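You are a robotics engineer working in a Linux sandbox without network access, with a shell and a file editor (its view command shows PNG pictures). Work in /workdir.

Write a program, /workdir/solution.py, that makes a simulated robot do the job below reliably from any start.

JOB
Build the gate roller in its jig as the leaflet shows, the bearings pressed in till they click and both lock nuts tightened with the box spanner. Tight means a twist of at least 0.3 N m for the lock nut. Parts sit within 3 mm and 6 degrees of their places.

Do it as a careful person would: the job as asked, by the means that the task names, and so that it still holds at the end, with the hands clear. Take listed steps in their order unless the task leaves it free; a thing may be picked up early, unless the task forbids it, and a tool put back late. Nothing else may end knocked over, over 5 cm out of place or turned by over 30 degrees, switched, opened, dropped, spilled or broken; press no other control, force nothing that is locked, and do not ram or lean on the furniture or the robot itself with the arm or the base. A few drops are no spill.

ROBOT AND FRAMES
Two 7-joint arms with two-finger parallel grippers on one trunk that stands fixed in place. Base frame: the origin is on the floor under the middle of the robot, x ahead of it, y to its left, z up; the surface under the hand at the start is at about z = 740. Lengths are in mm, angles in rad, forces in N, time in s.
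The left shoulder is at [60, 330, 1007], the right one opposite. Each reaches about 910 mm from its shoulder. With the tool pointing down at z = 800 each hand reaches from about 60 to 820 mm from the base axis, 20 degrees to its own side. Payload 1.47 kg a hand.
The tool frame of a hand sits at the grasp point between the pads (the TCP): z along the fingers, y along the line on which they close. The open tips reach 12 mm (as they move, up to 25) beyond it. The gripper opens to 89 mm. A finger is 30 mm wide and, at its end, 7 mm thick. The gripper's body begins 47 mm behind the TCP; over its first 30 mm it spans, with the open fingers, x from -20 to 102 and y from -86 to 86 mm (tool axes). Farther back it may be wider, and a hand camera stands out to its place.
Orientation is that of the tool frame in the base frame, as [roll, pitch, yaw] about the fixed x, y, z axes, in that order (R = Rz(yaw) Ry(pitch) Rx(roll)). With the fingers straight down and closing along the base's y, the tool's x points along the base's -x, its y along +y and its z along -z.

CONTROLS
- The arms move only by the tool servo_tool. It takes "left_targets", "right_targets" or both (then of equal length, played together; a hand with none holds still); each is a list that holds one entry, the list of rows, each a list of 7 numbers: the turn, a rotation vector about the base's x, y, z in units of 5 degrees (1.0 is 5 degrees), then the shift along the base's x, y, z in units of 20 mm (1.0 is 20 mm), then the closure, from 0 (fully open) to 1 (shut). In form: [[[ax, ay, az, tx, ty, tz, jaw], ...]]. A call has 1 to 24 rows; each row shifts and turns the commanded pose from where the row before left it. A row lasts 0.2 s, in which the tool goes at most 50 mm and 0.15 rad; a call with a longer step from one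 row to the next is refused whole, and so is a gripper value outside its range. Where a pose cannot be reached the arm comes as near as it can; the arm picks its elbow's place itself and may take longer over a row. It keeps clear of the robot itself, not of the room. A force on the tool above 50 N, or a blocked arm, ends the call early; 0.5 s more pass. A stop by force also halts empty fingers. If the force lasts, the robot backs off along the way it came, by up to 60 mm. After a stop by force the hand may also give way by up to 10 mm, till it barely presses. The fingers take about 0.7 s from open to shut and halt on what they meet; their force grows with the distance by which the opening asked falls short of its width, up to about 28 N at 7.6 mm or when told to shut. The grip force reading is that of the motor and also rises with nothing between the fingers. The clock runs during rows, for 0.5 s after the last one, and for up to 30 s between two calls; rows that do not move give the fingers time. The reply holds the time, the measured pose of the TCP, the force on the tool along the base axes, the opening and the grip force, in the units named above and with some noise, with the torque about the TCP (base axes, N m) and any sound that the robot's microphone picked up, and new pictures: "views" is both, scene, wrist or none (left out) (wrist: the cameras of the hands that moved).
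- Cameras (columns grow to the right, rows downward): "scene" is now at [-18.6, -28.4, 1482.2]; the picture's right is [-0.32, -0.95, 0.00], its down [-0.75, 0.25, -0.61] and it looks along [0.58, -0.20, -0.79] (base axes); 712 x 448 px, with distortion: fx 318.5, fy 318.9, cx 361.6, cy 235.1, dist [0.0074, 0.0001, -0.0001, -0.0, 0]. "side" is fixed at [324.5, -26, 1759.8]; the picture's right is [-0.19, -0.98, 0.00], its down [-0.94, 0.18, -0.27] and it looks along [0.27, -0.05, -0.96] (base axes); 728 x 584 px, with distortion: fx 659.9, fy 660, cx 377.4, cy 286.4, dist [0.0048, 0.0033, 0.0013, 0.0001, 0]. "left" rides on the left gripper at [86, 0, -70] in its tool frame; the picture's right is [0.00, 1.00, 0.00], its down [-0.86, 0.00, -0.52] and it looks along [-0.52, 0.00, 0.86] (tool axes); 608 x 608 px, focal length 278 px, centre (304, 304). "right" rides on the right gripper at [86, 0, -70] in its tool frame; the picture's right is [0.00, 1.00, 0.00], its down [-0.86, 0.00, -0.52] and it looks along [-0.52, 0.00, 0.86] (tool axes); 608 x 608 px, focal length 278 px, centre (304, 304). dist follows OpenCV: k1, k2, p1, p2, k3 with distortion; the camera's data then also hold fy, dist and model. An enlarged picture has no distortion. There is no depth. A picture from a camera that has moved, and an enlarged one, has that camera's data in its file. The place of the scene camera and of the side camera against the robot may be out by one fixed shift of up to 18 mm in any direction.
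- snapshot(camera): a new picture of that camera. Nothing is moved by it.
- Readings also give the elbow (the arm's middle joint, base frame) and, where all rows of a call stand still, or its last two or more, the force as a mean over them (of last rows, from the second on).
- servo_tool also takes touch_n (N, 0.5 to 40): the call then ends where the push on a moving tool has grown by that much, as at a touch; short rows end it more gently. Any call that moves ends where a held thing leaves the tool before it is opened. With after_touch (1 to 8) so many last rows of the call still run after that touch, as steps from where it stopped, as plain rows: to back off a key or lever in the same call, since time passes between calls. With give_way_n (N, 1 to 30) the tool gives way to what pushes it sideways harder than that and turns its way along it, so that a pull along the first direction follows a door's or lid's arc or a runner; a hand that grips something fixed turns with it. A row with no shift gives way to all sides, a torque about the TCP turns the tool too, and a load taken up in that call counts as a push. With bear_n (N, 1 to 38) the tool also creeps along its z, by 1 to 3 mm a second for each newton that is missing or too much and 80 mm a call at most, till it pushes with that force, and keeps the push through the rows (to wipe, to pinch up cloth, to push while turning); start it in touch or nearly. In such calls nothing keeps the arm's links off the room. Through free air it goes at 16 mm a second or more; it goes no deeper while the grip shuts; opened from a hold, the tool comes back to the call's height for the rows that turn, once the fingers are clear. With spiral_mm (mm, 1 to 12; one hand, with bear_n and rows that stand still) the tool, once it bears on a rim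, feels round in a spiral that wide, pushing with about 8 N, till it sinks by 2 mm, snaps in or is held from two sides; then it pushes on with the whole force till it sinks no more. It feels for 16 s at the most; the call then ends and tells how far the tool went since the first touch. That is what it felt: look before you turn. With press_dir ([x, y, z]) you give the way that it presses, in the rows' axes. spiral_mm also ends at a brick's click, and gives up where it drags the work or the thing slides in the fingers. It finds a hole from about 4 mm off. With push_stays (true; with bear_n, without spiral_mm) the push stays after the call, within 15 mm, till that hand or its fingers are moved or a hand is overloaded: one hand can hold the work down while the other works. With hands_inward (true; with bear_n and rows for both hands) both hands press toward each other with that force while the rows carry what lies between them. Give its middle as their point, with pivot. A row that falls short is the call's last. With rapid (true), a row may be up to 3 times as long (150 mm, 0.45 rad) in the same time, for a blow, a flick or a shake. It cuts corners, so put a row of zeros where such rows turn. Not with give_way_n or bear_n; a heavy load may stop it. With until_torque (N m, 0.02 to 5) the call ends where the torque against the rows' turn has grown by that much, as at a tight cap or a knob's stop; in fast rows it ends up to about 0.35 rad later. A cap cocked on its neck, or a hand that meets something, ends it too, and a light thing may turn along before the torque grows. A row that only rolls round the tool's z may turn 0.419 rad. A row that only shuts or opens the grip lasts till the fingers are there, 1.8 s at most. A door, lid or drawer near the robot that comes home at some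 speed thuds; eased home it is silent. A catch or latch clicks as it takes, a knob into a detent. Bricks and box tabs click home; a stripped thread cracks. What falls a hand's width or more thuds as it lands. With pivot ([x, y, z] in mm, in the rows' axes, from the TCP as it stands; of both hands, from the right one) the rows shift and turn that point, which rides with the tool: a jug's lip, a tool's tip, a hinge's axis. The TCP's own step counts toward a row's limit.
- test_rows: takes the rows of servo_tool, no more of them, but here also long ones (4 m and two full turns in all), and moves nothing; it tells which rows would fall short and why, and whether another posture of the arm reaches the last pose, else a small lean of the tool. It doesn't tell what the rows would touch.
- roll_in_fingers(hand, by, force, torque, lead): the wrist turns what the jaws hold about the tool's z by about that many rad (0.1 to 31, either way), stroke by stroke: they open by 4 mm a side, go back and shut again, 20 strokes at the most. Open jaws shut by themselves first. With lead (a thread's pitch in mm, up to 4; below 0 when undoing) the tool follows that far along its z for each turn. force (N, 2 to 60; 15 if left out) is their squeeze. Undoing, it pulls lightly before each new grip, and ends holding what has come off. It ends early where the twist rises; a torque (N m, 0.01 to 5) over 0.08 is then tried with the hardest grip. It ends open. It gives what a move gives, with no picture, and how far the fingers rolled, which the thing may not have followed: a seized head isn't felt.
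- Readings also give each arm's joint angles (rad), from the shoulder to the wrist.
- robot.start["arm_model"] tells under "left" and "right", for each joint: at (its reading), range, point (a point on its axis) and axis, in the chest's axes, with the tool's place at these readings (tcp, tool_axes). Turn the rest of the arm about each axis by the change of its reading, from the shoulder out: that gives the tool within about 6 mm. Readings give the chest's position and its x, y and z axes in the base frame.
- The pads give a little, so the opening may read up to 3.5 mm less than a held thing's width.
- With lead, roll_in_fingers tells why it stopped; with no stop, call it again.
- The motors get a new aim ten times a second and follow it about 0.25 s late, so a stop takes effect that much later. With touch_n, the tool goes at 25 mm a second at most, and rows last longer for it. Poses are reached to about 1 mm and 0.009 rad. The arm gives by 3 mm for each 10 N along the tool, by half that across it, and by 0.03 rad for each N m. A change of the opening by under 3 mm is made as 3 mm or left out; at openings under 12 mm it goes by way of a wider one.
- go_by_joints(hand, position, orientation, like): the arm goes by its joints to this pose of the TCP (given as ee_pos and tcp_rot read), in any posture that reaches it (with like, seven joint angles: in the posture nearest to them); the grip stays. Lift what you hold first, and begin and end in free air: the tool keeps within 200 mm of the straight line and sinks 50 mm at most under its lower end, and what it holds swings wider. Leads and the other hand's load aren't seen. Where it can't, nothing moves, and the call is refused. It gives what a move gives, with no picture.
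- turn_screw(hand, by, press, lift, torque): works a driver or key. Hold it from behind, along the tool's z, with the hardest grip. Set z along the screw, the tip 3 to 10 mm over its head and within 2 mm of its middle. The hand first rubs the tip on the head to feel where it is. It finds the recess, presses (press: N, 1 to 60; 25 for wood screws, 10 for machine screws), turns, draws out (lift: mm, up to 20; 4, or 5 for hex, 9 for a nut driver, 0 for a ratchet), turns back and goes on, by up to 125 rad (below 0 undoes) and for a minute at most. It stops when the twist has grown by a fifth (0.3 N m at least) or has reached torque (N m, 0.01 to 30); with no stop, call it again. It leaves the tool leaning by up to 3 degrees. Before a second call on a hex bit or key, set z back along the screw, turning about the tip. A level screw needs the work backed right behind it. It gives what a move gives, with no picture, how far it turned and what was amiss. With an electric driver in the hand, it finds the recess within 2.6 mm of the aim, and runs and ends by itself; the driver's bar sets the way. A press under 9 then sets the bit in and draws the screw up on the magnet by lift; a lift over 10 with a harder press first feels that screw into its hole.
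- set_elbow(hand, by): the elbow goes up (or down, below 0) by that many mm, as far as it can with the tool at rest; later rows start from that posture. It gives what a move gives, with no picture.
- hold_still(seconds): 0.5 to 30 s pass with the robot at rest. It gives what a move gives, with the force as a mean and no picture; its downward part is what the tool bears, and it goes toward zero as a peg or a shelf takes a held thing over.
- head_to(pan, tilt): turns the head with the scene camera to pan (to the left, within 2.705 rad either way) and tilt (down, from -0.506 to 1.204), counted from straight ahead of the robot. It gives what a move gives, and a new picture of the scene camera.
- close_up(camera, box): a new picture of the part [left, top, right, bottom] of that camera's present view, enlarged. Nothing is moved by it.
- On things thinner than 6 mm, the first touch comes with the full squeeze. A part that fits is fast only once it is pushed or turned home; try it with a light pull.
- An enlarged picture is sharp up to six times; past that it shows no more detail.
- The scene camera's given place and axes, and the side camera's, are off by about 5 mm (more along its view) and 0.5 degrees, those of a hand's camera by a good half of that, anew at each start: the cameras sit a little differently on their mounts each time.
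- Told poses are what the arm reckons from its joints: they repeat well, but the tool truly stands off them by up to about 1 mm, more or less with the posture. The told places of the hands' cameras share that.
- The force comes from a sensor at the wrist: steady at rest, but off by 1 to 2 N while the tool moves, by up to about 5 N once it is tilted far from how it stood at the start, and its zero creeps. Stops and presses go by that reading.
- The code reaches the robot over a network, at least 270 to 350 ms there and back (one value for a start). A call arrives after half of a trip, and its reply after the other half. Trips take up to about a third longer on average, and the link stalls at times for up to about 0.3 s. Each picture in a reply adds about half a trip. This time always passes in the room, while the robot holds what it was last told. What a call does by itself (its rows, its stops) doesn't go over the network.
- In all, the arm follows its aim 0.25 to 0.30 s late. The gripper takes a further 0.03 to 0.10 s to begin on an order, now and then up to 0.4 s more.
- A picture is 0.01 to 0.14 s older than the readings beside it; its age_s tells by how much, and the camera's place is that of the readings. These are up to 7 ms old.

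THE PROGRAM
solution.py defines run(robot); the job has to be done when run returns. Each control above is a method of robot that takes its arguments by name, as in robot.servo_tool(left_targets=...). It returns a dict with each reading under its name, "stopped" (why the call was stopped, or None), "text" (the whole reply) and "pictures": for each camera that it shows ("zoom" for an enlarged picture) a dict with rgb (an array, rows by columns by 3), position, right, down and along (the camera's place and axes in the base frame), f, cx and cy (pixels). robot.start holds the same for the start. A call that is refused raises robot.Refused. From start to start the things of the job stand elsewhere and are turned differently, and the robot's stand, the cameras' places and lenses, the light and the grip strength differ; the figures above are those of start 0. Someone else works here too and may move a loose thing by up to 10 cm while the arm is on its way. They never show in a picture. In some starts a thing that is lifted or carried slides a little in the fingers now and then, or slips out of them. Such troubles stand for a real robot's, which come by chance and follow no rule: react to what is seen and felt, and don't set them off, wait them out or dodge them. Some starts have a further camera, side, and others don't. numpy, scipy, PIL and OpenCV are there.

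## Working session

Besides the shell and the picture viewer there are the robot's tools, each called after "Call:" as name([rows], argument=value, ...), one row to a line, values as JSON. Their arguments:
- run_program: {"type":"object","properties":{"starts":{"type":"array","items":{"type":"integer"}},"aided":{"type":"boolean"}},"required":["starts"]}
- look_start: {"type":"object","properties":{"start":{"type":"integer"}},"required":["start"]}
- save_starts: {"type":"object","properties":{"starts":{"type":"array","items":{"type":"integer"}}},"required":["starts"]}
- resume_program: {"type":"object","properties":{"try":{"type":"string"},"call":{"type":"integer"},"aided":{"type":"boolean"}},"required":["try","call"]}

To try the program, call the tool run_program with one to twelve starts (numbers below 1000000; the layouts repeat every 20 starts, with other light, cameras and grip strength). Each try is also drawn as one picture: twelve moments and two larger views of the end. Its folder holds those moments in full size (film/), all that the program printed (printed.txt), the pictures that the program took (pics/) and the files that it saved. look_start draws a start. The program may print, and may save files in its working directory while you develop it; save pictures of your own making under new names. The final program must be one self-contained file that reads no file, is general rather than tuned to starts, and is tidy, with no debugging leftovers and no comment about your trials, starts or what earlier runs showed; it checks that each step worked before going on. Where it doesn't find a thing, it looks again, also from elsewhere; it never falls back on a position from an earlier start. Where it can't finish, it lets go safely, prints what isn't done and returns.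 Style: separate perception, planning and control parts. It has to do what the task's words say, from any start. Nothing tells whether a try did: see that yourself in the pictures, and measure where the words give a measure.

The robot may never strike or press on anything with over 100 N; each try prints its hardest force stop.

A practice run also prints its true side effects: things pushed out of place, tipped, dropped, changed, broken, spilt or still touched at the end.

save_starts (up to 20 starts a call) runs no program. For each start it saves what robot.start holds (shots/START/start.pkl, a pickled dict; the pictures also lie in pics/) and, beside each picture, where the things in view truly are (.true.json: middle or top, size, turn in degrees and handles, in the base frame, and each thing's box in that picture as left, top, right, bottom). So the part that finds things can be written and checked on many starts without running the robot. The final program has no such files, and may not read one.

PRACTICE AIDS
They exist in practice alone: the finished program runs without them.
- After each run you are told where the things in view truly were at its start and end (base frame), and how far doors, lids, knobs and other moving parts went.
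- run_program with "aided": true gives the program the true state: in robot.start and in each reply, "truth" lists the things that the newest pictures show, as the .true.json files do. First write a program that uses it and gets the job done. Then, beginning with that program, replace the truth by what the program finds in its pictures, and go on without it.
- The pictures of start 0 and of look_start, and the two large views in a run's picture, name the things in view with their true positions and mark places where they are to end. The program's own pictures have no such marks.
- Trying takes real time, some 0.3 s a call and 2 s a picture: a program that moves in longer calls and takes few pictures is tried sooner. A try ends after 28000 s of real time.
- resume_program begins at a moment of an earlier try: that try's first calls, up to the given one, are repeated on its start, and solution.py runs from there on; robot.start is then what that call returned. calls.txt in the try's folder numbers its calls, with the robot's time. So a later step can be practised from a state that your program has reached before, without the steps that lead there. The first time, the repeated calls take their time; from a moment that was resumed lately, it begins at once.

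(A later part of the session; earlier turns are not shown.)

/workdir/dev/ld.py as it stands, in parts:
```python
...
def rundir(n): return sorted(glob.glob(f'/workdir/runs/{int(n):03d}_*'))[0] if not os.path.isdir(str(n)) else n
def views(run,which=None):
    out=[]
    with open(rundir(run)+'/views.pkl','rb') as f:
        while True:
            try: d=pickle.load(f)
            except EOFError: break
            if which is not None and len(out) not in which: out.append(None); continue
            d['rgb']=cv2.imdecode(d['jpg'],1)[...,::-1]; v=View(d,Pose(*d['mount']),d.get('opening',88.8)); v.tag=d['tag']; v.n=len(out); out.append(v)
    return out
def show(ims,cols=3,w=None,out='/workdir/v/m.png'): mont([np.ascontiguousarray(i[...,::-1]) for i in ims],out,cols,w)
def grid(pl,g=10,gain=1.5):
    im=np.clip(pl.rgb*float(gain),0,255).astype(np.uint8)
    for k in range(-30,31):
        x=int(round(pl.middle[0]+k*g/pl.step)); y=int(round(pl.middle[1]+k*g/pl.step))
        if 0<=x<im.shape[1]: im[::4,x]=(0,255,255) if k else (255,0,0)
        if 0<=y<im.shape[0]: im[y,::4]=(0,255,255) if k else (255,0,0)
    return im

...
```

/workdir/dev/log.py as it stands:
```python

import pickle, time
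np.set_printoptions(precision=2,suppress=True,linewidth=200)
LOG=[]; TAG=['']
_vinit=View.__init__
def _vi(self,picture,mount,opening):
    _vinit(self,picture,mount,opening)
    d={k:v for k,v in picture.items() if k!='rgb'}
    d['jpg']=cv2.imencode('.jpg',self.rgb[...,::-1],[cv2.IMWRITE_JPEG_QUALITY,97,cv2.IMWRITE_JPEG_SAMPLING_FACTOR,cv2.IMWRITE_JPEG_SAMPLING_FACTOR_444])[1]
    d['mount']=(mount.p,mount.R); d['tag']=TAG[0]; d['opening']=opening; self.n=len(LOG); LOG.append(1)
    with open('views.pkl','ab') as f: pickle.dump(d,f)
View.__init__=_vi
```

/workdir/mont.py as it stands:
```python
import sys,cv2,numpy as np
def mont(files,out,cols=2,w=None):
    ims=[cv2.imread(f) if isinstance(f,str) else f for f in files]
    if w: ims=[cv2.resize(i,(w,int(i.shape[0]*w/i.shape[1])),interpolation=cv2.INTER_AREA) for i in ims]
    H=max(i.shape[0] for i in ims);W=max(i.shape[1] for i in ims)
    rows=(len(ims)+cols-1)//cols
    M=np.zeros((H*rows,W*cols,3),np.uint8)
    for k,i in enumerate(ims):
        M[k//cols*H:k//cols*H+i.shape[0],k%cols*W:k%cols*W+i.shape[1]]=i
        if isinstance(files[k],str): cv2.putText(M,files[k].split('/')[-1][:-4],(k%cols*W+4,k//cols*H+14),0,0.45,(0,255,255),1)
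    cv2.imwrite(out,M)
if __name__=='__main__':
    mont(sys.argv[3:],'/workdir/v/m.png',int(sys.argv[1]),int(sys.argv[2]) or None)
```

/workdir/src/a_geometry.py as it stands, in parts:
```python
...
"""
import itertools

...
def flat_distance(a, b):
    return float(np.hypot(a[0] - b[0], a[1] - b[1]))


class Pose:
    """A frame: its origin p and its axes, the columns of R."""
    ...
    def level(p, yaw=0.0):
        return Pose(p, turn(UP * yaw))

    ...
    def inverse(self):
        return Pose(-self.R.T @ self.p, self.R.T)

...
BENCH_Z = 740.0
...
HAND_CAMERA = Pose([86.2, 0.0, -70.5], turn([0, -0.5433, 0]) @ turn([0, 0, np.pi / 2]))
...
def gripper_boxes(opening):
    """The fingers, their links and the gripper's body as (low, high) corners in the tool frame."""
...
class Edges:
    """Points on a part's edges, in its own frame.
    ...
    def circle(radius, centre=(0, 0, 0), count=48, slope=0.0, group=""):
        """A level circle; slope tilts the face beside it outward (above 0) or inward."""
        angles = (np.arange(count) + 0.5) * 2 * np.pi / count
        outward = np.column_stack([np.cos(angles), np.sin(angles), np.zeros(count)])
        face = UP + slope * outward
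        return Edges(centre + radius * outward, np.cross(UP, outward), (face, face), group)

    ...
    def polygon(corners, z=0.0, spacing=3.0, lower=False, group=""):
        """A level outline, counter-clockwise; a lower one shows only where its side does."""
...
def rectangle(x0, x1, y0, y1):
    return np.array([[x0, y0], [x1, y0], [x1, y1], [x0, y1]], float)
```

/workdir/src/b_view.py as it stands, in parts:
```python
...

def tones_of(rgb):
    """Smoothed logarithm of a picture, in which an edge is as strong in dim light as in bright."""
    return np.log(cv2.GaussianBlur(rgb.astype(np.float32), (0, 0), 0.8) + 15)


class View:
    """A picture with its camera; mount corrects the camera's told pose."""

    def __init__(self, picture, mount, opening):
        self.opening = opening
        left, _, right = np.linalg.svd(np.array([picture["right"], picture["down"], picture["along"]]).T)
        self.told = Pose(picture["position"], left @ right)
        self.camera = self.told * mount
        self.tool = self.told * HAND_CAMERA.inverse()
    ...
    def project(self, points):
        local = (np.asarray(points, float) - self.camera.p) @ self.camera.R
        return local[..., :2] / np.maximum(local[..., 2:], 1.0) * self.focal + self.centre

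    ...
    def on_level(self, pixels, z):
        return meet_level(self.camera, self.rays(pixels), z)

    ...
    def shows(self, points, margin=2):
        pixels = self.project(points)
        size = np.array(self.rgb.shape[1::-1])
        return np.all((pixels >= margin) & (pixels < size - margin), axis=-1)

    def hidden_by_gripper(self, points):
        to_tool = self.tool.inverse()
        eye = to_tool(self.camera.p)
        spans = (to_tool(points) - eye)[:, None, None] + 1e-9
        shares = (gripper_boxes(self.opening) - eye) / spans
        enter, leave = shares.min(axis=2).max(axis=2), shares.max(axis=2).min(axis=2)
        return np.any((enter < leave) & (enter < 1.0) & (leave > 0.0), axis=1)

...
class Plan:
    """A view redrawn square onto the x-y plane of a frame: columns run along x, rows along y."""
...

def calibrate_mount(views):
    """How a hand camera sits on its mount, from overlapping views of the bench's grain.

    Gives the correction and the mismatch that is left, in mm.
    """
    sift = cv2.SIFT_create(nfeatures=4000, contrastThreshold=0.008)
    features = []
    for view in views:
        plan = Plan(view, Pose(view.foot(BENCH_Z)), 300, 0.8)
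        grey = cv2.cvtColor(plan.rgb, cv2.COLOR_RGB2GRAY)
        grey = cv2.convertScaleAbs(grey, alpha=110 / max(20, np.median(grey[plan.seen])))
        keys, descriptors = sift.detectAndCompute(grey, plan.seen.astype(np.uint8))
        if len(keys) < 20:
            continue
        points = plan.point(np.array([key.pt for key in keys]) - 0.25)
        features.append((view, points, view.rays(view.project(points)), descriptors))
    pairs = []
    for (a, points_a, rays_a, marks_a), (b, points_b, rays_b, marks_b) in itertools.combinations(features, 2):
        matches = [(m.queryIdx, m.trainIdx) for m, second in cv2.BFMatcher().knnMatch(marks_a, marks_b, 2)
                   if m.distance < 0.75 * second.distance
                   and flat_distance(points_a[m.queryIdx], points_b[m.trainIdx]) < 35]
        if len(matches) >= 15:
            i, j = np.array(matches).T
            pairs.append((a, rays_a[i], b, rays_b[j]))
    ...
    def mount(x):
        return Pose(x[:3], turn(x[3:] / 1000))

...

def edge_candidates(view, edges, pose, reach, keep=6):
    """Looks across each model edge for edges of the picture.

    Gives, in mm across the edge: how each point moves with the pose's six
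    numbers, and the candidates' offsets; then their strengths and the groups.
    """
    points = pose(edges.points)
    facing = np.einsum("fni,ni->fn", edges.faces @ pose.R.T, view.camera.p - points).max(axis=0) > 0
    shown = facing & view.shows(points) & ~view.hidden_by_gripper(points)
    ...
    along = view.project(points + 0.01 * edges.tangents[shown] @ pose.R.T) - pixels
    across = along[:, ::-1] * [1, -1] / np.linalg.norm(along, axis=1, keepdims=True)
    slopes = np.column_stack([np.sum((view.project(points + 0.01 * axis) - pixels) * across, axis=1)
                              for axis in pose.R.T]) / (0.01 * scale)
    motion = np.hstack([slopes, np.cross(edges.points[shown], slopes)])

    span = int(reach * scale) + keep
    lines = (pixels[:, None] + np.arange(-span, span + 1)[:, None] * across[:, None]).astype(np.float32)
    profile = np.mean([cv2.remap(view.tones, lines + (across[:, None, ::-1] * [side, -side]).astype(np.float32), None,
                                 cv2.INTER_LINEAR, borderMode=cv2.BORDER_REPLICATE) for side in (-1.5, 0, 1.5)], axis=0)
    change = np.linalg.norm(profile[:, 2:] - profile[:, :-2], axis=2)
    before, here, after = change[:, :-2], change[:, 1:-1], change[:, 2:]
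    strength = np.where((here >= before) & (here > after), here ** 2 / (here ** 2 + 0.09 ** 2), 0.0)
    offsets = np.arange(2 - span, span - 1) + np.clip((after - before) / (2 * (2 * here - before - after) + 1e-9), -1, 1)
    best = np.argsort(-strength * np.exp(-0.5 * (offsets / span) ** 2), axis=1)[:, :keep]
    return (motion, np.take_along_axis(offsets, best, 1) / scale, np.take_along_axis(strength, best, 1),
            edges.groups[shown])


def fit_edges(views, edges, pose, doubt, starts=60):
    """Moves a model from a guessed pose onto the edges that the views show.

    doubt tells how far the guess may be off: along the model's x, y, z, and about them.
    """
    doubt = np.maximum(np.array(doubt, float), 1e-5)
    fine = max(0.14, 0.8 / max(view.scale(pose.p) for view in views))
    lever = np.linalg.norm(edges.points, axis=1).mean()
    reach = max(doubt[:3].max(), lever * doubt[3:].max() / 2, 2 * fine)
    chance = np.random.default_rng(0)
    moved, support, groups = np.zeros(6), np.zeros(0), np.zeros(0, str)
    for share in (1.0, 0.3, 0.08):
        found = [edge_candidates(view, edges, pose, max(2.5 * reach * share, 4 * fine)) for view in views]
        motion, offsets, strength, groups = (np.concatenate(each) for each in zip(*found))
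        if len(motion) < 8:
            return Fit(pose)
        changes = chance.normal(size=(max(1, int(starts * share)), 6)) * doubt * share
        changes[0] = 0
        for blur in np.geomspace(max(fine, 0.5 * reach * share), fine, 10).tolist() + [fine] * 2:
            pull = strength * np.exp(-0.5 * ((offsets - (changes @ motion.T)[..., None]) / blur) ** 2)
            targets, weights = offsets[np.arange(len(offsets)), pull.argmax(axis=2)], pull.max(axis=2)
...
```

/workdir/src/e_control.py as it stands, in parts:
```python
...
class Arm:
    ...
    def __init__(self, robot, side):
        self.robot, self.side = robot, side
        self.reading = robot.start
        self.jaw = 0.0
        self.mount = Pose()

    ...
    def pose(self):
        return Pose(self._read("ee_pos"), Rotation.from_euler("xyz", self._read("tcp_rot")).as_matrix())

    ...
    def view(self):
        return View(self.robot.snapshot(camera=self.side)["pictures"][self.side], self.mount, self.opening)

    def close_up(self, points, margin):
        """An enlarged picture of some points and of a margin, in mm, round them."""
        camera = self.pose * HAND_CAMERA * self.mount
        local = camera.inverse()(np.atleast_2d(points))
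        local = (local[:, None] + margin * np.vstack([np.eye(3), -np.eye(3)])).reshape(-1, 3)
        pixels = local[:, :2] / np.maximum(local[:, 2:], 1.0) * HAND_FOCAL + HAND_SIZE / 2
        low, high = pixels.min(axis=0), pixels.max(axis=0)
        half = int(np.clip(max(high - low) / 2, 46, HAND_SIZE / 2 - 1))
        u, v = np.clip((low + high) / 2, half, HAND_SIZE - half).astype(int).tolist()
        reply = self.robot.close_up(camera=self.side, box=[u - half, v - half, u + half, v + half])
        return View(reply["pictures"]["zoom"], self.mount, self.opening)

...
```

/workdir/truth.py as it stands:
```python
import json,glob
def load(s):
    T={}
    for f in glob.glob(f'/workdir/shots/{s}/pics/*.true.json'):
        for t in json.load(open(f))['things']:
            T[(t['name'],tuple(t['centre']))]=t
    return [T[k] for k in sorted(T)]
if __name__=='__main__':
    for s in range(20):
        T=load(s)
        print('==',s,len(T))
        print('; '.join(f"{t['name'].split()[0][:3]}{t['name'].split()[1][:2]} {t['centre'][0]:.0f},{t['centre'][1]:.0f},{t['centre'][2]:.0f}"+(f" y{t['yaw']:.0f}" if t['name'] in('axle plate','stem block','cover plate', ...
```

View /workdir/v/m.png

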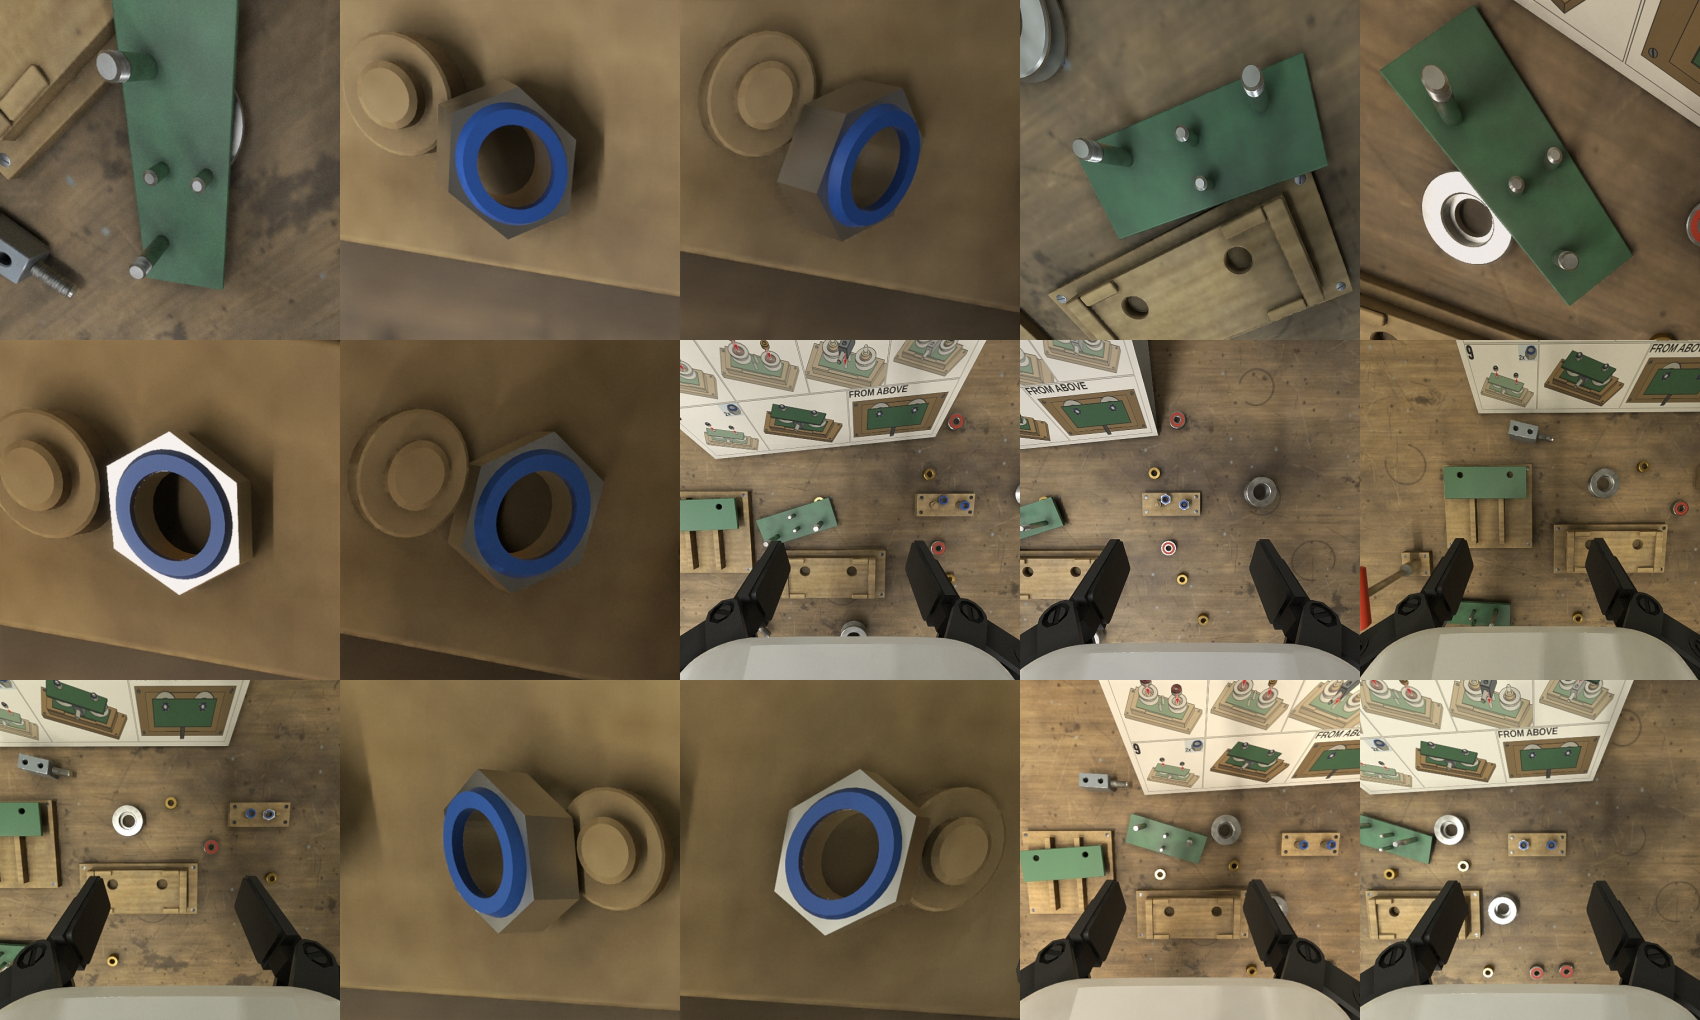

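```bash
cd /workdir; ls src dev runs; wc -l src/*; cd dev; cat > m6.py <<'E'
from ld import *
# colour statistics of top faces, relative to the picture's median colour
import collections
S=collections.defaultdict(list)
for s in (100,101,102,104,107,110,113,117):
    d=f'/workdir/runs/006_start{s}'; V=views(d); T,M=pickle.load(open(d+'/truth.pkl','rb'))
    for i,v in enumerate(V[:14]):
        v.camera=v.told*Pose(*M['left' if i<7 else 'right'])
    for k,side in enumerate(('left','right')):
        wood=np.median(np.concatenate([v.rgb[:330:6,::6].reshape(-1,3) for v in V[7*k:7*k+7]]),0)
        print(s,side,wood,np.log(wood[0]/wood[1]).round(2),np.log(wood[2]/wood[1]).round(2),end=' | ')
        for v in V[7*k:7*k+7]:
            for t in T:
                r={'brass spacer':8.2,'ball bearing':10.2,'grooved wheel':22,'lock nut':6.3,'cover plate':10,'box spanner':2,'stem block':8}.get(t['name'])
                if r is None or t['tilt']: continue
                P=Edges.circle(r,[*t['centre'][:2],t['foot_top_z'][1]+(1.7 if t['name']=='lock nut' else 0)],16).points
                if not v.shows(P).all() or v.hidden_by_gripper(P).any() or flat_distance(P[0],v.camera.p)>230: continue
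                u=v.project(P).round().astype(int); c=np.median(v.rgb[u[:,1],u[:,0]],0)+4; l=np.log(c/(wood+4))
                S[t['name']].append([l[0]-l[1],l[2]-l[1],l[1]])
            c=cv2.blur(v.rgb,(2,2))[:330:8,::8].reshape(-1,3)+4.; l=np.log(c/(wood+4))
            if v.n%7 in (0,5): S['all']+=np.c_[l[:,0]-l[:,1],l[:,2]-l[:,1],l[:,1]].tolist()
    print()
for k,v in S.items(): print(k,len(v),*np.percentile(v,[1,10,50,90,99],axis=0).T)
E
python3 m6.py
```

```text
dev:
cal0.py
cal8.pkl
e1.py
e2.py
ld.py
log.py
m0.py
m1.py
m2.py
m3.py
m4.py
m5.py
x0.py

runs:
002_start0
003_start0
004_start8
005_start8
006_start100
006_start101
006_start102
006_start104
006_start107
006_start110
006_start113
006_start117

src:
a_geometry.py
b_view.py
d_plan.py
e_control.py
  149 src/a_geometry.py
  197 src/b_view.py
   23 src/d_plan.py
  116 src/e_control.py
  485 total
100 left [112.  99.  78.] 0.12 -0.24 | 100 right [112.  97.  76.] 0.14 -0.24 | 
101 left [116. 106.  84.] 0.09 -0.23 | 101 right [129. 113.  89.] 0.13 -0.24 | 
102 left [104.  87.  63.] 0.18 -0.32 | 102 right [77. 65. 49.] 0.17 -0.28 | 
104 left [119. 101.  74.] 0.16 -0.31 | 104 right [105.  87.  63.] 0.19 -0.32 | 
107 left [115. 100.  74.] 0.14 -0.3 | 107 right [123. 104.  78.] 0.17 -0.29 | 
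110 left [133. 116.  89.] 0.14 -0.26 | 110 right [116.  99.  77.] 0.16 -0.25 | 
113 left [114.  96.  66.] 0.17 -0.37 | 113 right [112.  95.  68.] 0.16 -0.33 | 
117 left [142. 119.  85.] 0.18 -0.34 | 117 right [125. 106.  79.] 0.16 -0.29 | 
box spanner 15 [0.59 0.6  0.68 0.76 0.81] [-0.02  0.02  0.07  0.09  0.1 ] [-0.42 -0.32 -0.1   0.02  0.08]
all 102144 [-0.38 -0.02  0.01  0.03  0.44] [-0.16 -0.06 -0.    0.05  0.18] [-0.8  -0.27  0.01  0.27  0.48]
cover plate 23 [-0.48 -0.46 -0.41 -0.37 -0.36] [-0.03 -0.02  0.02  0.06  0.07] [-0.32 -0.11  0.09  0.22  0.28]
stem block 21 [-0.19 -0.19 -0.18 -0.17 -0.17] [0.25 0.26 0.27 0.28 0.29] [-0.08  0.01  0.3   0.66  0.74]
grooved wheel 50 [-0.4  -0.17 -0.14 -0.1  -0.08] [0.02 0.12 0.2  0.26 0.28] [-0.23 -0.16  0.42  0.93  1.04]
brass spacer 119 [-0.17 -0.13  0.04  0.09  0.11] [-0.51 -0.42 -0.31  0.04  0.23] [-0.33 -0.23  0.25  0.88  1.08]
ball bearing 54 [0.35 0.46 0.64 0.74 0.8 ] [-0.1  -0.04  0.02  0.13  0.17] [-0.74 -0.54 -0.28 -0.11  0.11]
lock nut 42 [-0.49 -0.43 -0.36 -0.26 -0.16] [0.3  0.54 0.62 0.71 0.74] [-0.71 -0.5  -0.05  0.14  0.53]
```

```bash
cd /workdir/dev; cat >> ld.py <<'E'
def survey(s,run='006'):
    d=f'/workdir/runs/{run}_start{s}'; V=views(d); T,M=pickle.load(open(d+'/truth.pkl','rb'))
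    for i,v in enumerate(V[:14]): v.camera=v.told*Pose(*M['left' if i<7 else 'right'])
    return V,T
E
cat > m7.py <<'E'
from ld import *
V,T=survey(113)
ims=[grid(Plan(V[2],Pose([715,190,752]),100,.4),10),grid(Plan(V[9],Pose([770,-275,752]),62.5,.25),10),grid(Plan(V[2],Pose([715,190,764]),100,.4),10)]
show(ims,3)
# leaflet corners from start 0 (scene zoom + side picture)
import json
def cam(f):
    j=json.load(open(f)); return np.array(j['position']),np.array([j['right'],j['down'],j['along']]).T,j['f'],np.array([j['cx'],j['cy']])
C,R,f,c=cam('/workdir/runs/002_start0/pics/003_zoom.json')
uv=np.array([[160,330],[529,360],[560,86],[174,63]])
def res(x):
    P=Pose.level([x[0],x[1],741],x[2])([[0,x[3]/2,0],[0,-x[3]/2,0],[x[4],-x[3]/2,x[5]],[x[4],x[3]/2,x[5]]]); q=(P-C)@R
    return (q[:,:2]/q[:,2:]*f+c-uv).ravel()
o=least_squares(res,[880,0,0,400,100,280]); print(o.x,o.fun)
for s,n,uv in ((113,2,[[1479-1360,413-340]]),(113,9,[[229,745-680]]),(110,2,[[716-680,458-340],[935-680,435-340]]),(117,2,[[1144-1020,795-680]]),(117,9,[[1609-1360,779-680]])):
    V,T=survey(s); print(s,V[n].on_level(np.array(uv)*608/340,741))
E
python3 m7.py
```

```text
[900.04  11.18  -0.03 424.32 155.26 259.86] [ 0.27 -0.53  0.23  0.55 -0.25 -0.36 -0.24  0.33]
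113 [[894.53 205.83 741.  ]]
113 [[ 896.12 -217.03  741.  ]]
110 [[811.34 369.51 741.  ]
 [852.43 -53.7  741.  ]]
117 [[815.02 193.49 741.  ]]
117 [[ 842.93 -260.45  741.  ]]
```

View /workdir/v/m.png

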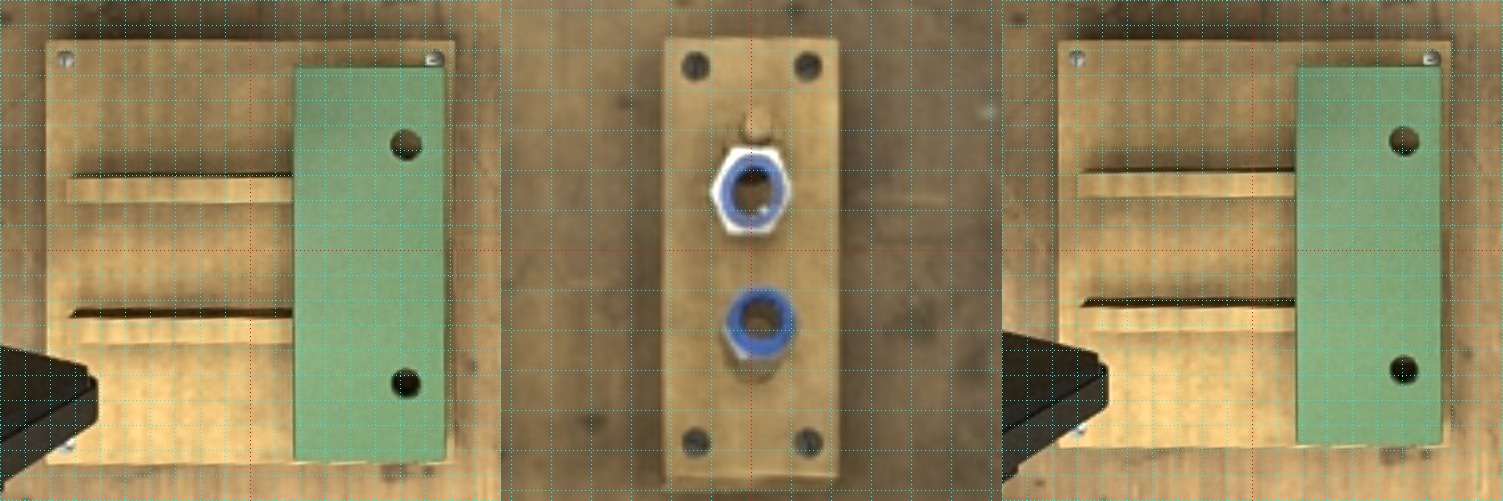

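```bash
cd /workdir
cat > src/a_parts.py <<'E'

class Solid:
    """An upright box or cylinder in a thing's frame, reaching down from its top."""

    def __init__(self, centre, half, top, depth, radius=0.0):
        self.centre = np.array([*centre, top - depth / 2], float)
        self.half, self.radius = np.array([*half, depth / 2], float), radius

    @staticmethod
    def post(centre, radius, top, depth):
        return Solid(centre, (0, 0), top, depth, radius)

    def distance(self, points):
        beyond = np.abs(points - self.centre) - self.half
        flat = (np.linalg.norm(np.maximum(beyond[..., :2], 0), axis=-1)
                + np.minimum(beyond[..., :2].max(axis=-1), 0) - self.radius)
        return (np.hypot(np.maximum(flat, 0), np.maximum(beyond[..., 2], 0))
                + np.minimum(np.maximum(flat, beyond[..., 2]), 0))


class Kind:
    """A kind of thing. Its frame sits in the middle of its top face, z up.

    height: of that face over the thing's foot; period: the turn after which it looks the same;
    colour: the cue that finds it; marks, blanks: patches (x, y, half x, half y, inner radius,
    outer radius) where that cue is present and absent.
    """

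    def __init__(self, name, height, period, colour, marks, blanks, edges, solids):
        self.name, self.height, self.period, self.colour = name, height, period, colour
        self.marks, self.blanks, self.edges, self.solids = marks, blanks, edges, solids
        self.radius = max(np.linalg.norm(np.abs(s.centre[:2]) + s.half[:2]) + s.radius for s in solids)
        self.top = max(s.centre[2] + s.half[2] for s in solids)


class Thing:
    """A kind of thing at a pose; score tells how sure the cameras are of it."""

    def __init__(self, kind, pose, score=1.0):
        self.kind, self.pose, self.score = kind, pose, score

    def distance(self, points):
        local = self.pose.inverse()(points)
        return np.min([solid.distance(local) for solid in self.kind.solids], axis=0)


def band(inner, outer, x=0.0, y=0.0):
    return x, y, 0, 0, inner, outer


def slab(half_x, half_y, x=0.0, y=0.0, inner=-1.0, outer=0.1):
    return x, y, half_x, half_y, inner, outer


def joined(edges):
    first, *others = edges
    return sum(others, first)


def ring_edges(outer, bore, chamfer):
    """The top of a ring whose rim and bore are both chamfered."""
    return (Edges.circle(outer - chamfer, count=72) + Edges.circle(outer, (0, 0, -chamfer), 36, slope=1.5)
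            + Edges.circle(bore + chamfer) + Edges.circle(bore, (0, 0, -chamfer), 24, slope=-1.5))


def board(name, half, screws, period, solids, edges=()):
    """A wooden board that four screws hold to the bench."""
    places = rectangle(-screws[0], screws[0], -screws[1], screws[1])
    outline = Edges.polygon(rectangle(-half[0], half[0], -half[1], half[1]), -0.4, 10, group="outline")
    return Kind(name, 12.0, period, "steel", [band(-1, 3.5, *place) for place in places],
                [band(5.5, 8, *place) for place in places],
                joined([outline, *(Edges.circle(3.75, (*place, 0.2), 20, group="screws") for place in places), *edges]),
                [Solid((0, 0), half, 0, 12), *solids])


def plate_outline():
    """The plates' outline against what lies behind them."""
    corners = rectangle(-74.9, 74.9, -28.9, 28.9)
    upper = Edges.polygon(corners, -0.4, 4, lower=True, group="outline")
    upper.faces = -upper.faces
    return upper + Edges.polygon(corners, -4.6, 4, lower=True, group="outline")


def stud_edges(places, height, flat, radius, group):
    return joined([Edges.circle(flat, (*place, height), 32, group=group)
                   + Edges.circle(radius, (*place, height - 1.7), 32, slope=1.5, group=group) for place in places])


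AXLES = np.array([[-45.0, 14.0], [45.0, 14.0]])
PINS = np.array([[0.0, 10.0], [0.0, -16.0]])
AXLE_HEIGHT, PIN_HEIGHT = 44.0, 22.0
JIG_FLOOR = 14.0
THREAD_PITCH = 1.5
NUT_CORNERS = 9.8 * np.array([[np.cos(a), np.sin(a)] for a in np.arange(6) * np.pi / 3])

SPACER = Kind("brass spacer", 9.0, 0.0, "brass", [band(6.5, 10)], [band(-1, 3.5), band(14, 17)],
              ring_edges(11, 5.35, 0.8), [Solid.post((0, 0), 11, 0, 9)])
BEARING = Kind("ball bearing", 9.0, 0.0, "red", [band(8.5, 12)], [band(-1, 6), band(14.5, 17)],
               ring_edges(15, 5.25, 0.7) + Edges.circle(12.4, count=72) + Edges.circle(8.0, count=60),
               [Solid.post((0, 0), 15, 0, 9)])
WHEEL = Kind("grooved wheel", 18.0, 0.0, "steel", [band(17.5, 26)], [band(-1, 8), band(32, 37)],
             ring_edges(28, 15.2, 1.0), [Solid.post((0, 0), 28, 0, 18)])
NUT = Kind("lock nut", 9.7, np.pi / 3, "blue", [band(5.3, 7.4)], [band(-1, 2.5), band(10.5, 13)],
           Edges.circle(7.2, group="collar") + Edges.circle(5.3, group="collar")
           + Edges.circle(7.7, (0, 0, -1.7), slope=3.4, group="collar")
           + Edges.polygon(NUT_CORNERS, -1.7, 1.0, group="flats"), [Solid.post((0, 0), 9.8, 0, 9.7)])
BLOCK = Kind("stem block", 27.2, np.pi, "steel", [slab(10, 6), slab(2, 23, 8.5), slab(2, 23, -8.5)],
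             [slab(12, 25, inner=4, outer=9)],
             joined([Edges.polygon(rectangle(-11.7, 11.7, -24.7, 24.7), -0.2, 2, group="outline"),
                     *(Edges.circle(5.3, (0, y, 0), group="holes")
                       + Edges.circle(4.25, (0, y, -1), slope=-1.5, group="holes") for y in (-13, 13))]),
             [Solid((0, 0), (12, 25), 0, 27.2), Solid((0, -40), (6, 15.5), -7.6, 19.6)])
COVER = Kind("cover plate", 5.0, np.pi, "green", [slab(70, 25)], [slab(75, 29, inner=5, outer=14)],
             joined([plate_outline(), *(Edges.circle(5.5, (*place, 0), group="holes") for place in AXLES)]),
             [Solid((0, 0), (75, 29), 0, 5)])
PLATE = Kind("axle plate", 11.0, np.pi, "green", COVER.marks, COVER.blanks,
             plate_outline() + stud_edges(AXLES, AXLE_HEIGHT, 4, 5, "axles") + stud_edges(PINS, PIN_HEIGHT, 2.5, 4, "pins"),
             [Solid((0, 0), (75, 29), 0, 11), *(Solid.post(place, 5, AXLE_HEIGHT, 44) for place in AXLES),
              *(Solid.post(place, 4, PIN_HEIGHT, 22) for place in PINS)])
SPANNER = Kind("box spanner", 104.0, np.pi, "red", [slab(39, 7)], [slab(42, 9, inner=5, outer=11)], None,
               [Solid((0, 0), (42, 9), 9, 18), Solid.post((0, 0), 6, 0, 104), Solid.post((0, 0), 13.5, -55, 49)])
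JIG = board("jig", (111.5, 49.5), (104, 42), np.pi, [Solid((0, 0), (90, 39), JIG_FLOOR + 4, 18)],
            [Edges.circle(10.3, (*place, JIG_FLOOR), group="holes") for place in AXLES])
RACK = board("plate rack", (84.5, 81.5), (77, 74), np.pi, [Solid((x, 0), (5, 72), 12, 12) for x in (-26.5, 26.5)],
             [Edges.polygon(rectangle(x - 5, x + 5, -68, 68), 12, 5) for x in (-26.5, 26.5)])
NUT_STAND = board("nut stand", (55, 22), (47, 14), np.pi,
                  [Solid.post((x, 0), radius, top, top) for x in (-25, 25) for radius, top in ((7, 8), (3.5, 11))])
LEAFLET = Kind("leaflet", 1.0, 2 * np.pi, "paper", [slab(210, 12, y=13)],
               [slab(210, 5, y=-7), slab(14, 12, 234, 8), slab(14, 12, -234, 8)], None,
               [Solid((0, 100 + 0.3 * z), (213, 100 - 0.3 * z), z + 10, z + 10) for z in range(0, 270, 15)])

E
python3 - <<'E'
p='/workdir/src/b_view.py'; s=open(p).read()
a=s.index('class View:'); b=s.index('def calibrate_mount')
s=s[:a]+'''def ramp(values, low, high):
    return np.clip((values - low) / (high - low), 0, 1)


class Optics:
    """What is learnt about a hand camera: how it sits on its mount, and how it shows the bench's wood."""

    def __init__(self, mount=Pose(), wood=(115.0, 100.0, 75.0)):
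        self.mount, self.wood = mount, np.array(wood, np.float32)


class View:
    """A picture of a hand camera, with the poses of camera and tool."""

    def __init__(self, picture, optics, opening):
        left, _, right = np.linalg.svd(np.array([picture["right"], picture["down"], picture["along"]]).T)
        self.told = Pose(picture["position"], left @ right)
        self.tool = self.told * HAND_CAMERA.inverse()
        self.optics, self.opening = optics, opening
        self.rgb = np.ascontiguousarray(picture["rgb"], dtype=np.uint8)
        self.focal = float(picture["f"])
        self.centre = np.array([picture["cx"], picture["cy"]], float) - 0.5

    @property
    def camera(self):
        return self.told * self.optics.mount

    def project(self, points):
        local = self.camera.inverse()(points)
        return local[..., :2] / np.maximum(local[..., 2:], 1.0) * self.focal + self.centre

    def rays(self, pixels):
        """Directions of pixels in the camera's own axes."""
        flat = (np.asarray(pixels, float) - self.centre) / self.focal
        return np.concatenate([flat, np.ones_like(flat[..., :1])], axis=-1)

    def on_level(self, pixels, z):
        return meet_level(self.camera, self.rays(pixels), z)

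    def foot(self, z):
        """The middle of what the view shows well at this level."""
        return (self.on_level(self.centre, z) + [*self.camera.p[:2], z]) / 2

    def shows(self, points, margin=2):
        pixels = self.project(points)
        size = np.array(self.rgb.shape[1::-1])
        return np.all((pixels >= margin) & (pixels < size - margin), axis=-1)

    def hidden_by_gripper(self, points):
        to_tool = self.tool.inverse()
        eye = to_tool(self.camera.p)
        spans = (to_tool(points) - eye)[:, None, None] + 1e-9
        shares = (gripper_boxes(self.opening) - eye) / spans
        enter, leave = shares.min(axis=2).max(axis=2), shares.max(axis=2).min(axis=2)
        return np.any((enter < leave) & (enter < 1.0) & (leave > 0.0), axis=1)

    def scale(self, point):
        """Pixels for each mm at a point."""
        return self.focal / max(1.0, self.camera.inverse()(point)[2])

    @functools.cached_property
    def tones(self):
        """Smoothed logarithm of the picture, in which an edge is as strong in dim light as in bright."""
        return np.log(cv2.GaussianBlur(self.rgb.astype(np.float32), (0, 0), 0.8) + 15)

    @functools.cached_property
    def cues(self):
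        """How well each pixel fits each material, from 0 to 1, judged against the bench's colour."""
        smooth = cv2.GaussianBlur(self.rgb.astype(np.float32), (0, 0), 0.6 if self.focal < 400 else 1.3)
        red, green, blue = np.moveaxis(np.log((smooth + 4) / (self.optics.wood + 4)), 2, 0)
        warm, cold = red - green, blue - green
        cues = {"red": ramp(warm, 0.18, 0.36),
                "green": ramp(-warm, 0.16, 0.26) * ramp(-warm - cold, 0.06, 0.18),
                "blue": ramp(cold, 0.32, 0.46)}
        cues["steel"] = ramp(cold - warm, 0.12, 0.24) * (1 - cues["green"]) * (1 - ramp(cold, 0.42, 0.55))
        cues["brass"] = np.maximum(ramp(-cold, 0.1, 0.22) * (1 - cues["red"]) * (1 - cues["green"]),
                                   ramp(smooth[..., 0], 235, 250) * ramp(smooth[..., 0] - smooth[..., 2], 8, 30))
        cues["paper"] = ramp(cold - warm, 0.08, 0.14) * ramp(green, 0.1, 0.25) * (1 - cues["green"])
        return cues

    @functools.cached_property
    def free_of_gripper(self):
        mask = np.ones(self.rgb.shape[:2], np.uint8)
        for low, high in gripper_boxes(self.opening):
            corners = self.tool(list(itertools.product(*zip(low - 1, high + 1))))
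            cv2.fillConvexPoly(mask, cv2.convexHull(np.clip(self.project(corners), -3e4, 3e4).astype(np.int32)), 0)
        return mask

    def free_of(self, leaflet):
        """Where the picture shows neither the gripper nor the leaflet, whose drawings look like the parts."""
        mask = self.free_of_gripper.copy()
        if leaflet is not None:
            sheet = leaflet.pose([[x, 0.6 * z, z] for x in np.linspace(-218, 218, 9) for z in range(0, 280, 15)])
            sheet = sheet[self.camera.inverse()(sheet)[:, 2] > 15]
            if len(sheet) > 2:
                cv2.fillConvexPoly(mask, cv2.convexHull(np.clip(self.project(sheet), -3e4, 3e4).astype(np.int32)), 0)
        return mask


def meet_level(camera, rays, z):
    directions = rays @ camera.R.T
    return camera.p + directions * ((z - camera.p[2]) / directions[..., 2:])


class Grid:
    """Square cells on the x-y plane of a frame: columns run along x, rows along y."""

    def __init__(self, frame, half, step):
        self.frame, self.step = frame, step
        self.middle = np.round(np.broadcast_to(half, 2) / step).astype(int)
        self.size = tuple((2 * self.middle + 1).tolist())

    def point(self, cells):
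        flat = (np.asarray(cells, float) - self.middle) * self.step
        return self.frame(np.concatenate([flat, np.zeros_like(flat[..., :1])], axis=-1))

    def redraw(self, view, image):
        """An image that goes with a view, as it would look from straight over the grid."""
        shrink = view.focal / np.linalg.norm(view.camera.p - self.frame.p) * self.step
        if shrink > 1.5:
            image = cv2.GaussianBlur(image, (0, 0), 0.35 * shrink)
        origin, column, row = view.camera.inverse()(self.point([[0, 0], [1, 0], [0, 1]]))
        lens = np.array([[view.focal, 0, view.centre[0]], [0, view.focal, view.centre[1]], [0, 0, 1]])
        return cv2.warpPerspective(image, lens @ np.column_stack([column - origin, row - origin, origin]), self.size,
                                   flags=cv2.INTER_LINEAR | cv2.WARP_INVERSE_MAP)


'''+s[b:]
a=s.index('def tones_of'); b=s.index('def ramp'); s=s[:a]+s[b:]
a=s.index('        plan = Plan(view'); b=s.index('        features.append')
s=s[:a]+'''        grid = Grid(Pose(view.foot(BENCH_Z)), 300, 0.8)
        grey = cv2.convertScaleAbs(cv2.cvtColor(view.rgb, cv2.COLOR_RGB2GRAY), alpha=110 / float(view.optics.wood[1]))
        keys, descriptors = sift.detectAndCompute(grid.redraw(view, grey), grid.redraw(view, view.free_of_gripper))
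        if len(keys) < 20:
            continue
        points = grid.point(np.array([key.pt for key in keys]) - 0.25)
'''+s[b:]
s=s.replace("def edge_candidates(view, edges, pose, reach, keep=6):","def edge_candidates(view, edges, pose, reach, cue, keep=6):")
s=s.replace('''    profile = np.mean([cv2.remap(view.tones, lines''','''    image = view.tones if cue is None else cv2.GaussianBlur(view.cues[cue], (0, 0), 1.5)
    profile = np.mean([cv2.remap(image, lines''')
s=s.replace("change = np.linalg.norm(profile[:, 2:] - profile[:, :-2], axis=2)","change = np.linalg.norm(np.atleast_3d(profile[:, 2:] - profile[:, :-2]), axis=2)")
s=s.replace("doubt, starts=60):","doubt, cue=None, starts=60):").replace("4 * fine)) for view","4 * fine), cue) for view")
s=s.replace("and about them.\n","and about them.\n    With a cue, only that material's borders count as edges.\n")
open(p,'w').write(s)
p='/workdir/src/a_geometry.py'; s=open(p).read(); s=s.replace("import itertools","import functools\nimport itertools"); open(p,'w').write(s)
p='/workdir/src/e_control.py'; s=open(p).read()
s=s.replace("self.mount = Pose()","self.optics = Optics()").replace("], self.mount,","], self.optics,").replace("HAND_CAMERA * self.mount","HAND_CAMERA * self.optics.mount"); open(p,'w').write(s)
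p='/workdir/dev/log.py'; s=open(p).read()
s=s.replace("d['mount']=(mount.p,mount.R);","d['mount']=(mount.mount.p,mount.mount.R); d['wood']=mount.wood; d['oid']=id(mount);"); open(p,'w').write(s)
p='/workdir/dev/ld.py'; s=open(p).read()
s=s[:s.index('def survey')]+'''def survey(s,run='006'):
    d=f'/workdir/runs/{run}_start{s}'; V=views(d); T,M=pickle.load(open(d+'/truth.pkl','rb'))
    for k,side in enumerate(('left','right')):
        o=Optics(Pose(*M[side]),wood_colour(V[7*k:7*k+7]))
        for v in V:
            if 7*k<=v.n<7*k+7 or np.allclose(v.optics.mount.p,o.mount.p): v.optics=o
    return V,T
class Plan(Grid):
    def __init__(s,v,f,h,st): Grid.__init__(s,f,h,st); s.rgb=s.redraw(v,v.rgb)
'''
s=s.replace("View(d,Pose(*d['mount']),","View(d,OP(d),").replace("def views(run,which=None):\n    out=[]","""def views(run,which=None):
    out=[]; O={}
    def OP(d):
        o=O.setdefault(d.get('oid',len(out)),Optics()); o.mount=Pose(*d['mount']); o.wood=d.get('wood',o.wood); return o""")
s=s.replace("if which is not None and len(out) not in which: out","if which is not None and len(out) not in which: OP(d); out")
open(p,'w').write(s)
E
cat > src/c_find.py <<'E'

def wood_colour(views):
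    return np.median(np.concatenate([view.rgb[:330:6, ::6].reshape(-1, 3) for view in views]), axis=0).astype(np.float32)


def cue_map(views, colour, grid, leaflet):
    """A material's cue on a grid, as a mean over the views in which those from straight above count most."""
    total, weight = np.zeros(grid.size[::-1], np.float32), np.full(grid.size[::-1], 1e-3, np.float32)
    for view in views:
        rows, columns = view.rgb.shape[:2]
        rays = view.rays(np.dstack(np.meshgrid(np.linspace(0, columns, 16), np.linspace(0, rows, 16))))
        steepness = np.maximum(0, -(rays @ view.camera.R[2]) / np.linalg.norm(rays, axis=2))
        worth = cv2.resize(steepness.astype(np.float32) ** 8, (columns, rows)) * view.free_of(leaflet)
        both = grid.redraw(view, np.dstack([view.cues[colour] * worth, worth]))
        total += both[..., 0]
        weight += both[..., 1]
    return total / weight


def pattern(kind, yaw, step):
    """A filter that gives 1 where a cue fills a kind's marks and none of its blanks."""
    size = int(max(np.hypot(abs(x) + a, abs(y) + b) + outer for x, y, a, b, _, outer in kind.blanks) / step) + 1
    columns, rows = np.meshgrid(*[np.arange(-size, size + 1, dtype=np.float32) * step] * 2)
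    xs, ys = columns * np.cos(yaw) + rows * np.sin(yaw), rows * np.cos(yaw) - columns * np.sin(yaw)

    def spread(patches):
        inside = np.zeros(xs.shape, np.float32)
        for x, y, half_x, half_y, inner, outer in patches:
            away = np.hypot(np.maximum(abs(xs - x) - half_x, 0), np.maximum(abs(ys - y) - half_y, 0))
            inside += (away >= inner) & (away <= outer)
        return inside / inside.sum()

    return spread(kind.marks) - spread(kind.blanks)


def match(kind, views, centre, half, leaflet=None, least=0.3, most=8, step=None):
    """Places round a centre, at its height, where a kind's colour pattern shows; the best first."""
    step = step or float(np.clip(kind.radius / 25, 0.8, 1.8 if kind.colour == "steel" else 3.0))
    grid = Grid(Pose(centre), np.asarray(half) + min(kind.radius, 120) + 10, step)
    cue = cue_map(views, kind.colour, grid, leaflet)
    if cue.max() < least:
        return []
    best, best_yaw = np.full(cue.shape, -1, np.float32), np.zeros(cue.shape, np.float32)
    for yaw in np.arange(0, kind.period, max(2.5 / kind.radius, 0.03)) if kind.period >= np.pi else [0.0]:
        score = cv2.filter2D(cue, -1, pattern(kind, yaw, step), borderType=cv2.BORDER_CONSTANT)
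        best_yaw[score > best] = yaw
        best = np.maximum(best, score)
    found = []
    while len(found) < most:
        _, score, _, cell = cv2.minMaxLoc(best)
        if score < least:
            break
        place = grid.point(cell)
        if np.all(np.abs(place - centre)[:2] <= half):
            found.append(Thing(kind, Pose.level(place, best_yaw[cell[::-1]]), score))
        cv2.circle(best, cell, int(min(1.5 * kind.radius, 40) / step), -1, -1)
    return found

E
cd dev; cat > t1.py <<'E'
from ld import *
import time
for s in (100,101,102,104,107,110,113,117):
    V,T=survey(s); S=V[:14]; t0=time.time()
    half=(330,640)
    lf=match(LEAFLET,S,[640,0,741],half,most=2); print('==',s,[(l.pose.p[:2].round().tolist(),round(np.degrees(l.pose.yaw)),round(l.score,2)) for l in lf],round(time.time()-t0,1))
    for k,z in ((SPACER,749),(BEARING,749),(WHEEL,758),(NUT,766),(BLOCK,767),(COVER,760),(SPANNER,856),(JIG,752),(RACK,752),(NUT_STAND,752)):
        F=match(k,S,[640,0,z],half,lf[0],least=.2,most=6 if k is SPACER else 3)
        tt=[t['centre'] for t in T if t['name']==k.name or (k is COVER and t['name']=='axle plate')]
        sp=[t['centre'] for t in T if t['name']=='box spanner'][0]
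        if not tt: tt=[np.array(sp[:2])+{JIG:(30,-390),RACK:(115,-150),NUT_STAND:(170,-615)}[k]]
        print(k.name.split()[-1],' '.join(f"{f.score:.2f}/{min(flat_distance(f.pose.p,t) for t in tt):.0f}" for f in F),end=' | ')
    print(round(time.time()-t0,1))
E
python3 t1.py
```

```text
== 100 [([895.0, 9.0], -92, 0.81), ([898.0, 48.0], -92, 0.68)] 1.9
spacer 0.94/2 0.88/1 0.88/1 0.83/2 0.24/113 | bearing 0.89/1 0.70/1 | wheel 0.94/1 0.33/147 0.21/366 | nut 0.73/2 0.73/3 | block 0.87/12 0.73/430 0.51/326 | plate 0.98/2 0.94/2 0.64/39 | spanner 1.00/1 0.51/38 0.46/41 | jig 0.66/1 0.38/513 0.37/455 | rack 0.60/1 0.37/66 0.35/501 | stand 0.61/1 0.41/94 0.36/606 | 10.5
== 101 [([823.0, 75.0], -92, 0.73), ([823.0, 117.0], -94, 0.61)] 1.8
spacer 0.92/2 0.91/1 0.91/1 0.86/2 | bearing 0.94/2 0.91/1 0.33/650 | wheel 0.94/1 0.94/1 0.53/259 | nut 0.90/1 0.68/1 | block 0.95/15 0.74/506 0.67/436 | plate 0.98/1 0.93/4 0.65/38 | spanner 1.00/2 0.50/39 0.47/40 | jig 0.65/2 0.44/274 0.43/265 | rack 0.70/0 0.43/155 0.39/107 | stand 0.69/1 0.41/604 0.41/588 | 10.7
== 102 [([835.0, 180.0], -87, 0.76), ([832.0, 219.0], -88, 0.64)] 1.8
spacer 0.89/0 0.81/1 0.79/1 0.52/3 0.37/541 0.35/255 | bearing 0.91/1 0.76/1 0.32/498 | wheel 0.94/2 0.86/4 0.29/98 | nut 0.72/1 0.68/1 | block 0.92/19 0.52/97 0.43/592 | plate 0.98/1 0.96/1 0.65/38 | spanner 0.99/2 0.49/39 0.46/40 | jig 0.60/1 0.43/453 0.40/367 | rack 0.53/1 0.51/107 0.38/109 | stand 0.61/1 0.47/605 0.40/664 | 10.2
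== 104 [([811.0, 3.0], -94, 0.71), ([814.0, 42.0], -94, 0.6)] 1.8
spacer 0.91/1 0.84/1 0.83/2 0.74/1 | bearing 0.97/2 0.89/1 0.28/574 | wheel 0.96/1 0.81/3 0.39/285 | nut 0.86/2 0.73/2 | block 0.92/14 0.64/449 0.56/130 | plate 0.98/1 0.91/10 0.64/39 | spanner 1.00/1 0.50/39 0.49/40 | jig 0.65/1 0.41/625 0.38/209 | rack 0.50/1 0.37/147 0.35/66 | stand 0.65/2 0.45/605 0.37/95 | 10.3
== 107 [([829.0, -102.0], -90, 0.72), ([829.0, -60.0], -90, 0.61)] 1.8
spacer 0.92/1 0.89/2 0.80/2 0.65/1 0.26/277 0.22/303 | bearing 0.99/2 0.99/2 | wheel 0.93/2 0.87/1 0.31/93 | nut 0.87/1 0.79/2 0.49/895 | block 0.94/17 0.62/461 0.53/123 | plate 0.98/2 0.91/3 0.65/37 | spanner 1.00/2 0.49/39 0.47/40 | jig 0.64/1 0.38/274 0.37/266 | rack 0.59/2 0.41/416 0.39/108 | stand 0.60/1 0.33/96 0.32/93 | 10.2
== 110 [([829.0, 156.0], -85, 0.71), ([823.0, 195.0], -87, 0.59)] 1.8
spacer 0.92/0 0.82/0 0.65/0 0.26/219 | bearing 0.98/1 0.90/1 0.32/711 | wheel 0.96/2 0.91/2 0.29/211 | nut 0.88/1 0.61/0 | block 0.91/19 0.54/494 0.54/212 | plate 0.98/1 0.91/2 0.65/40 | spanner 0.99/2 0.49/39 0.45/40 | jig 0.67/2 0.43/208 0.41/274 | rack 0.73/1 0.42/107 0.41/154 | stand 0.66/1 0.54/605 0.44/94 | 10.6
== 113 [([892.0, -3.0], -90, 0.82), ([892.0, 39.0], -92, 0.67)] 1.8
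spacer 0.93/2 0.87/2 0.82/1 0.77/1 0.24/135 0.23/206 | bearing 0.96/1 0.90/2 | wheel 1.00/4 0.97/2 0.38/183 | nut 0.80/1 0.61/5 0.60/893 | block 0.89/13 0.65/140 0.60/636 | plate 0.98/3 0.91/6 0.63/37 | spanner 1.00/1 0.50/38 0.44/41 | jig 0.64/2 0.36/481 0.36/206 | rack 0.54/1 0.39/65 0.37/700 | stand 0.63/1 0.37/607 0.36/92 | 10.7
== 117 [([826.0, -18.0], -87, 0.74), ([823.0, 21.0], -88, 0.62)] 1.8
spacer 0.82/1 0.65/1 0.64/0 0.60/386 0.55/420 0.53/3 | bearing 0.88/1 0.87/0 0.33/688 | wheel 0.96/1 0.91/2 0.39/267 | nut 0.90/1 0.82/1 | block 0.92/17 0.61/67 0.59/864 | plate 0.98/3 0.88/3 0.63/42 | spanner 1.00/2 0.52/37 0.44/42 | jig 0.66/1 0.42/274 0.40/265 | rack 0.68/0 0.39/408 0.37/107 | stand 0.68/1 0.41/373 0.38/604 | 10.1
```

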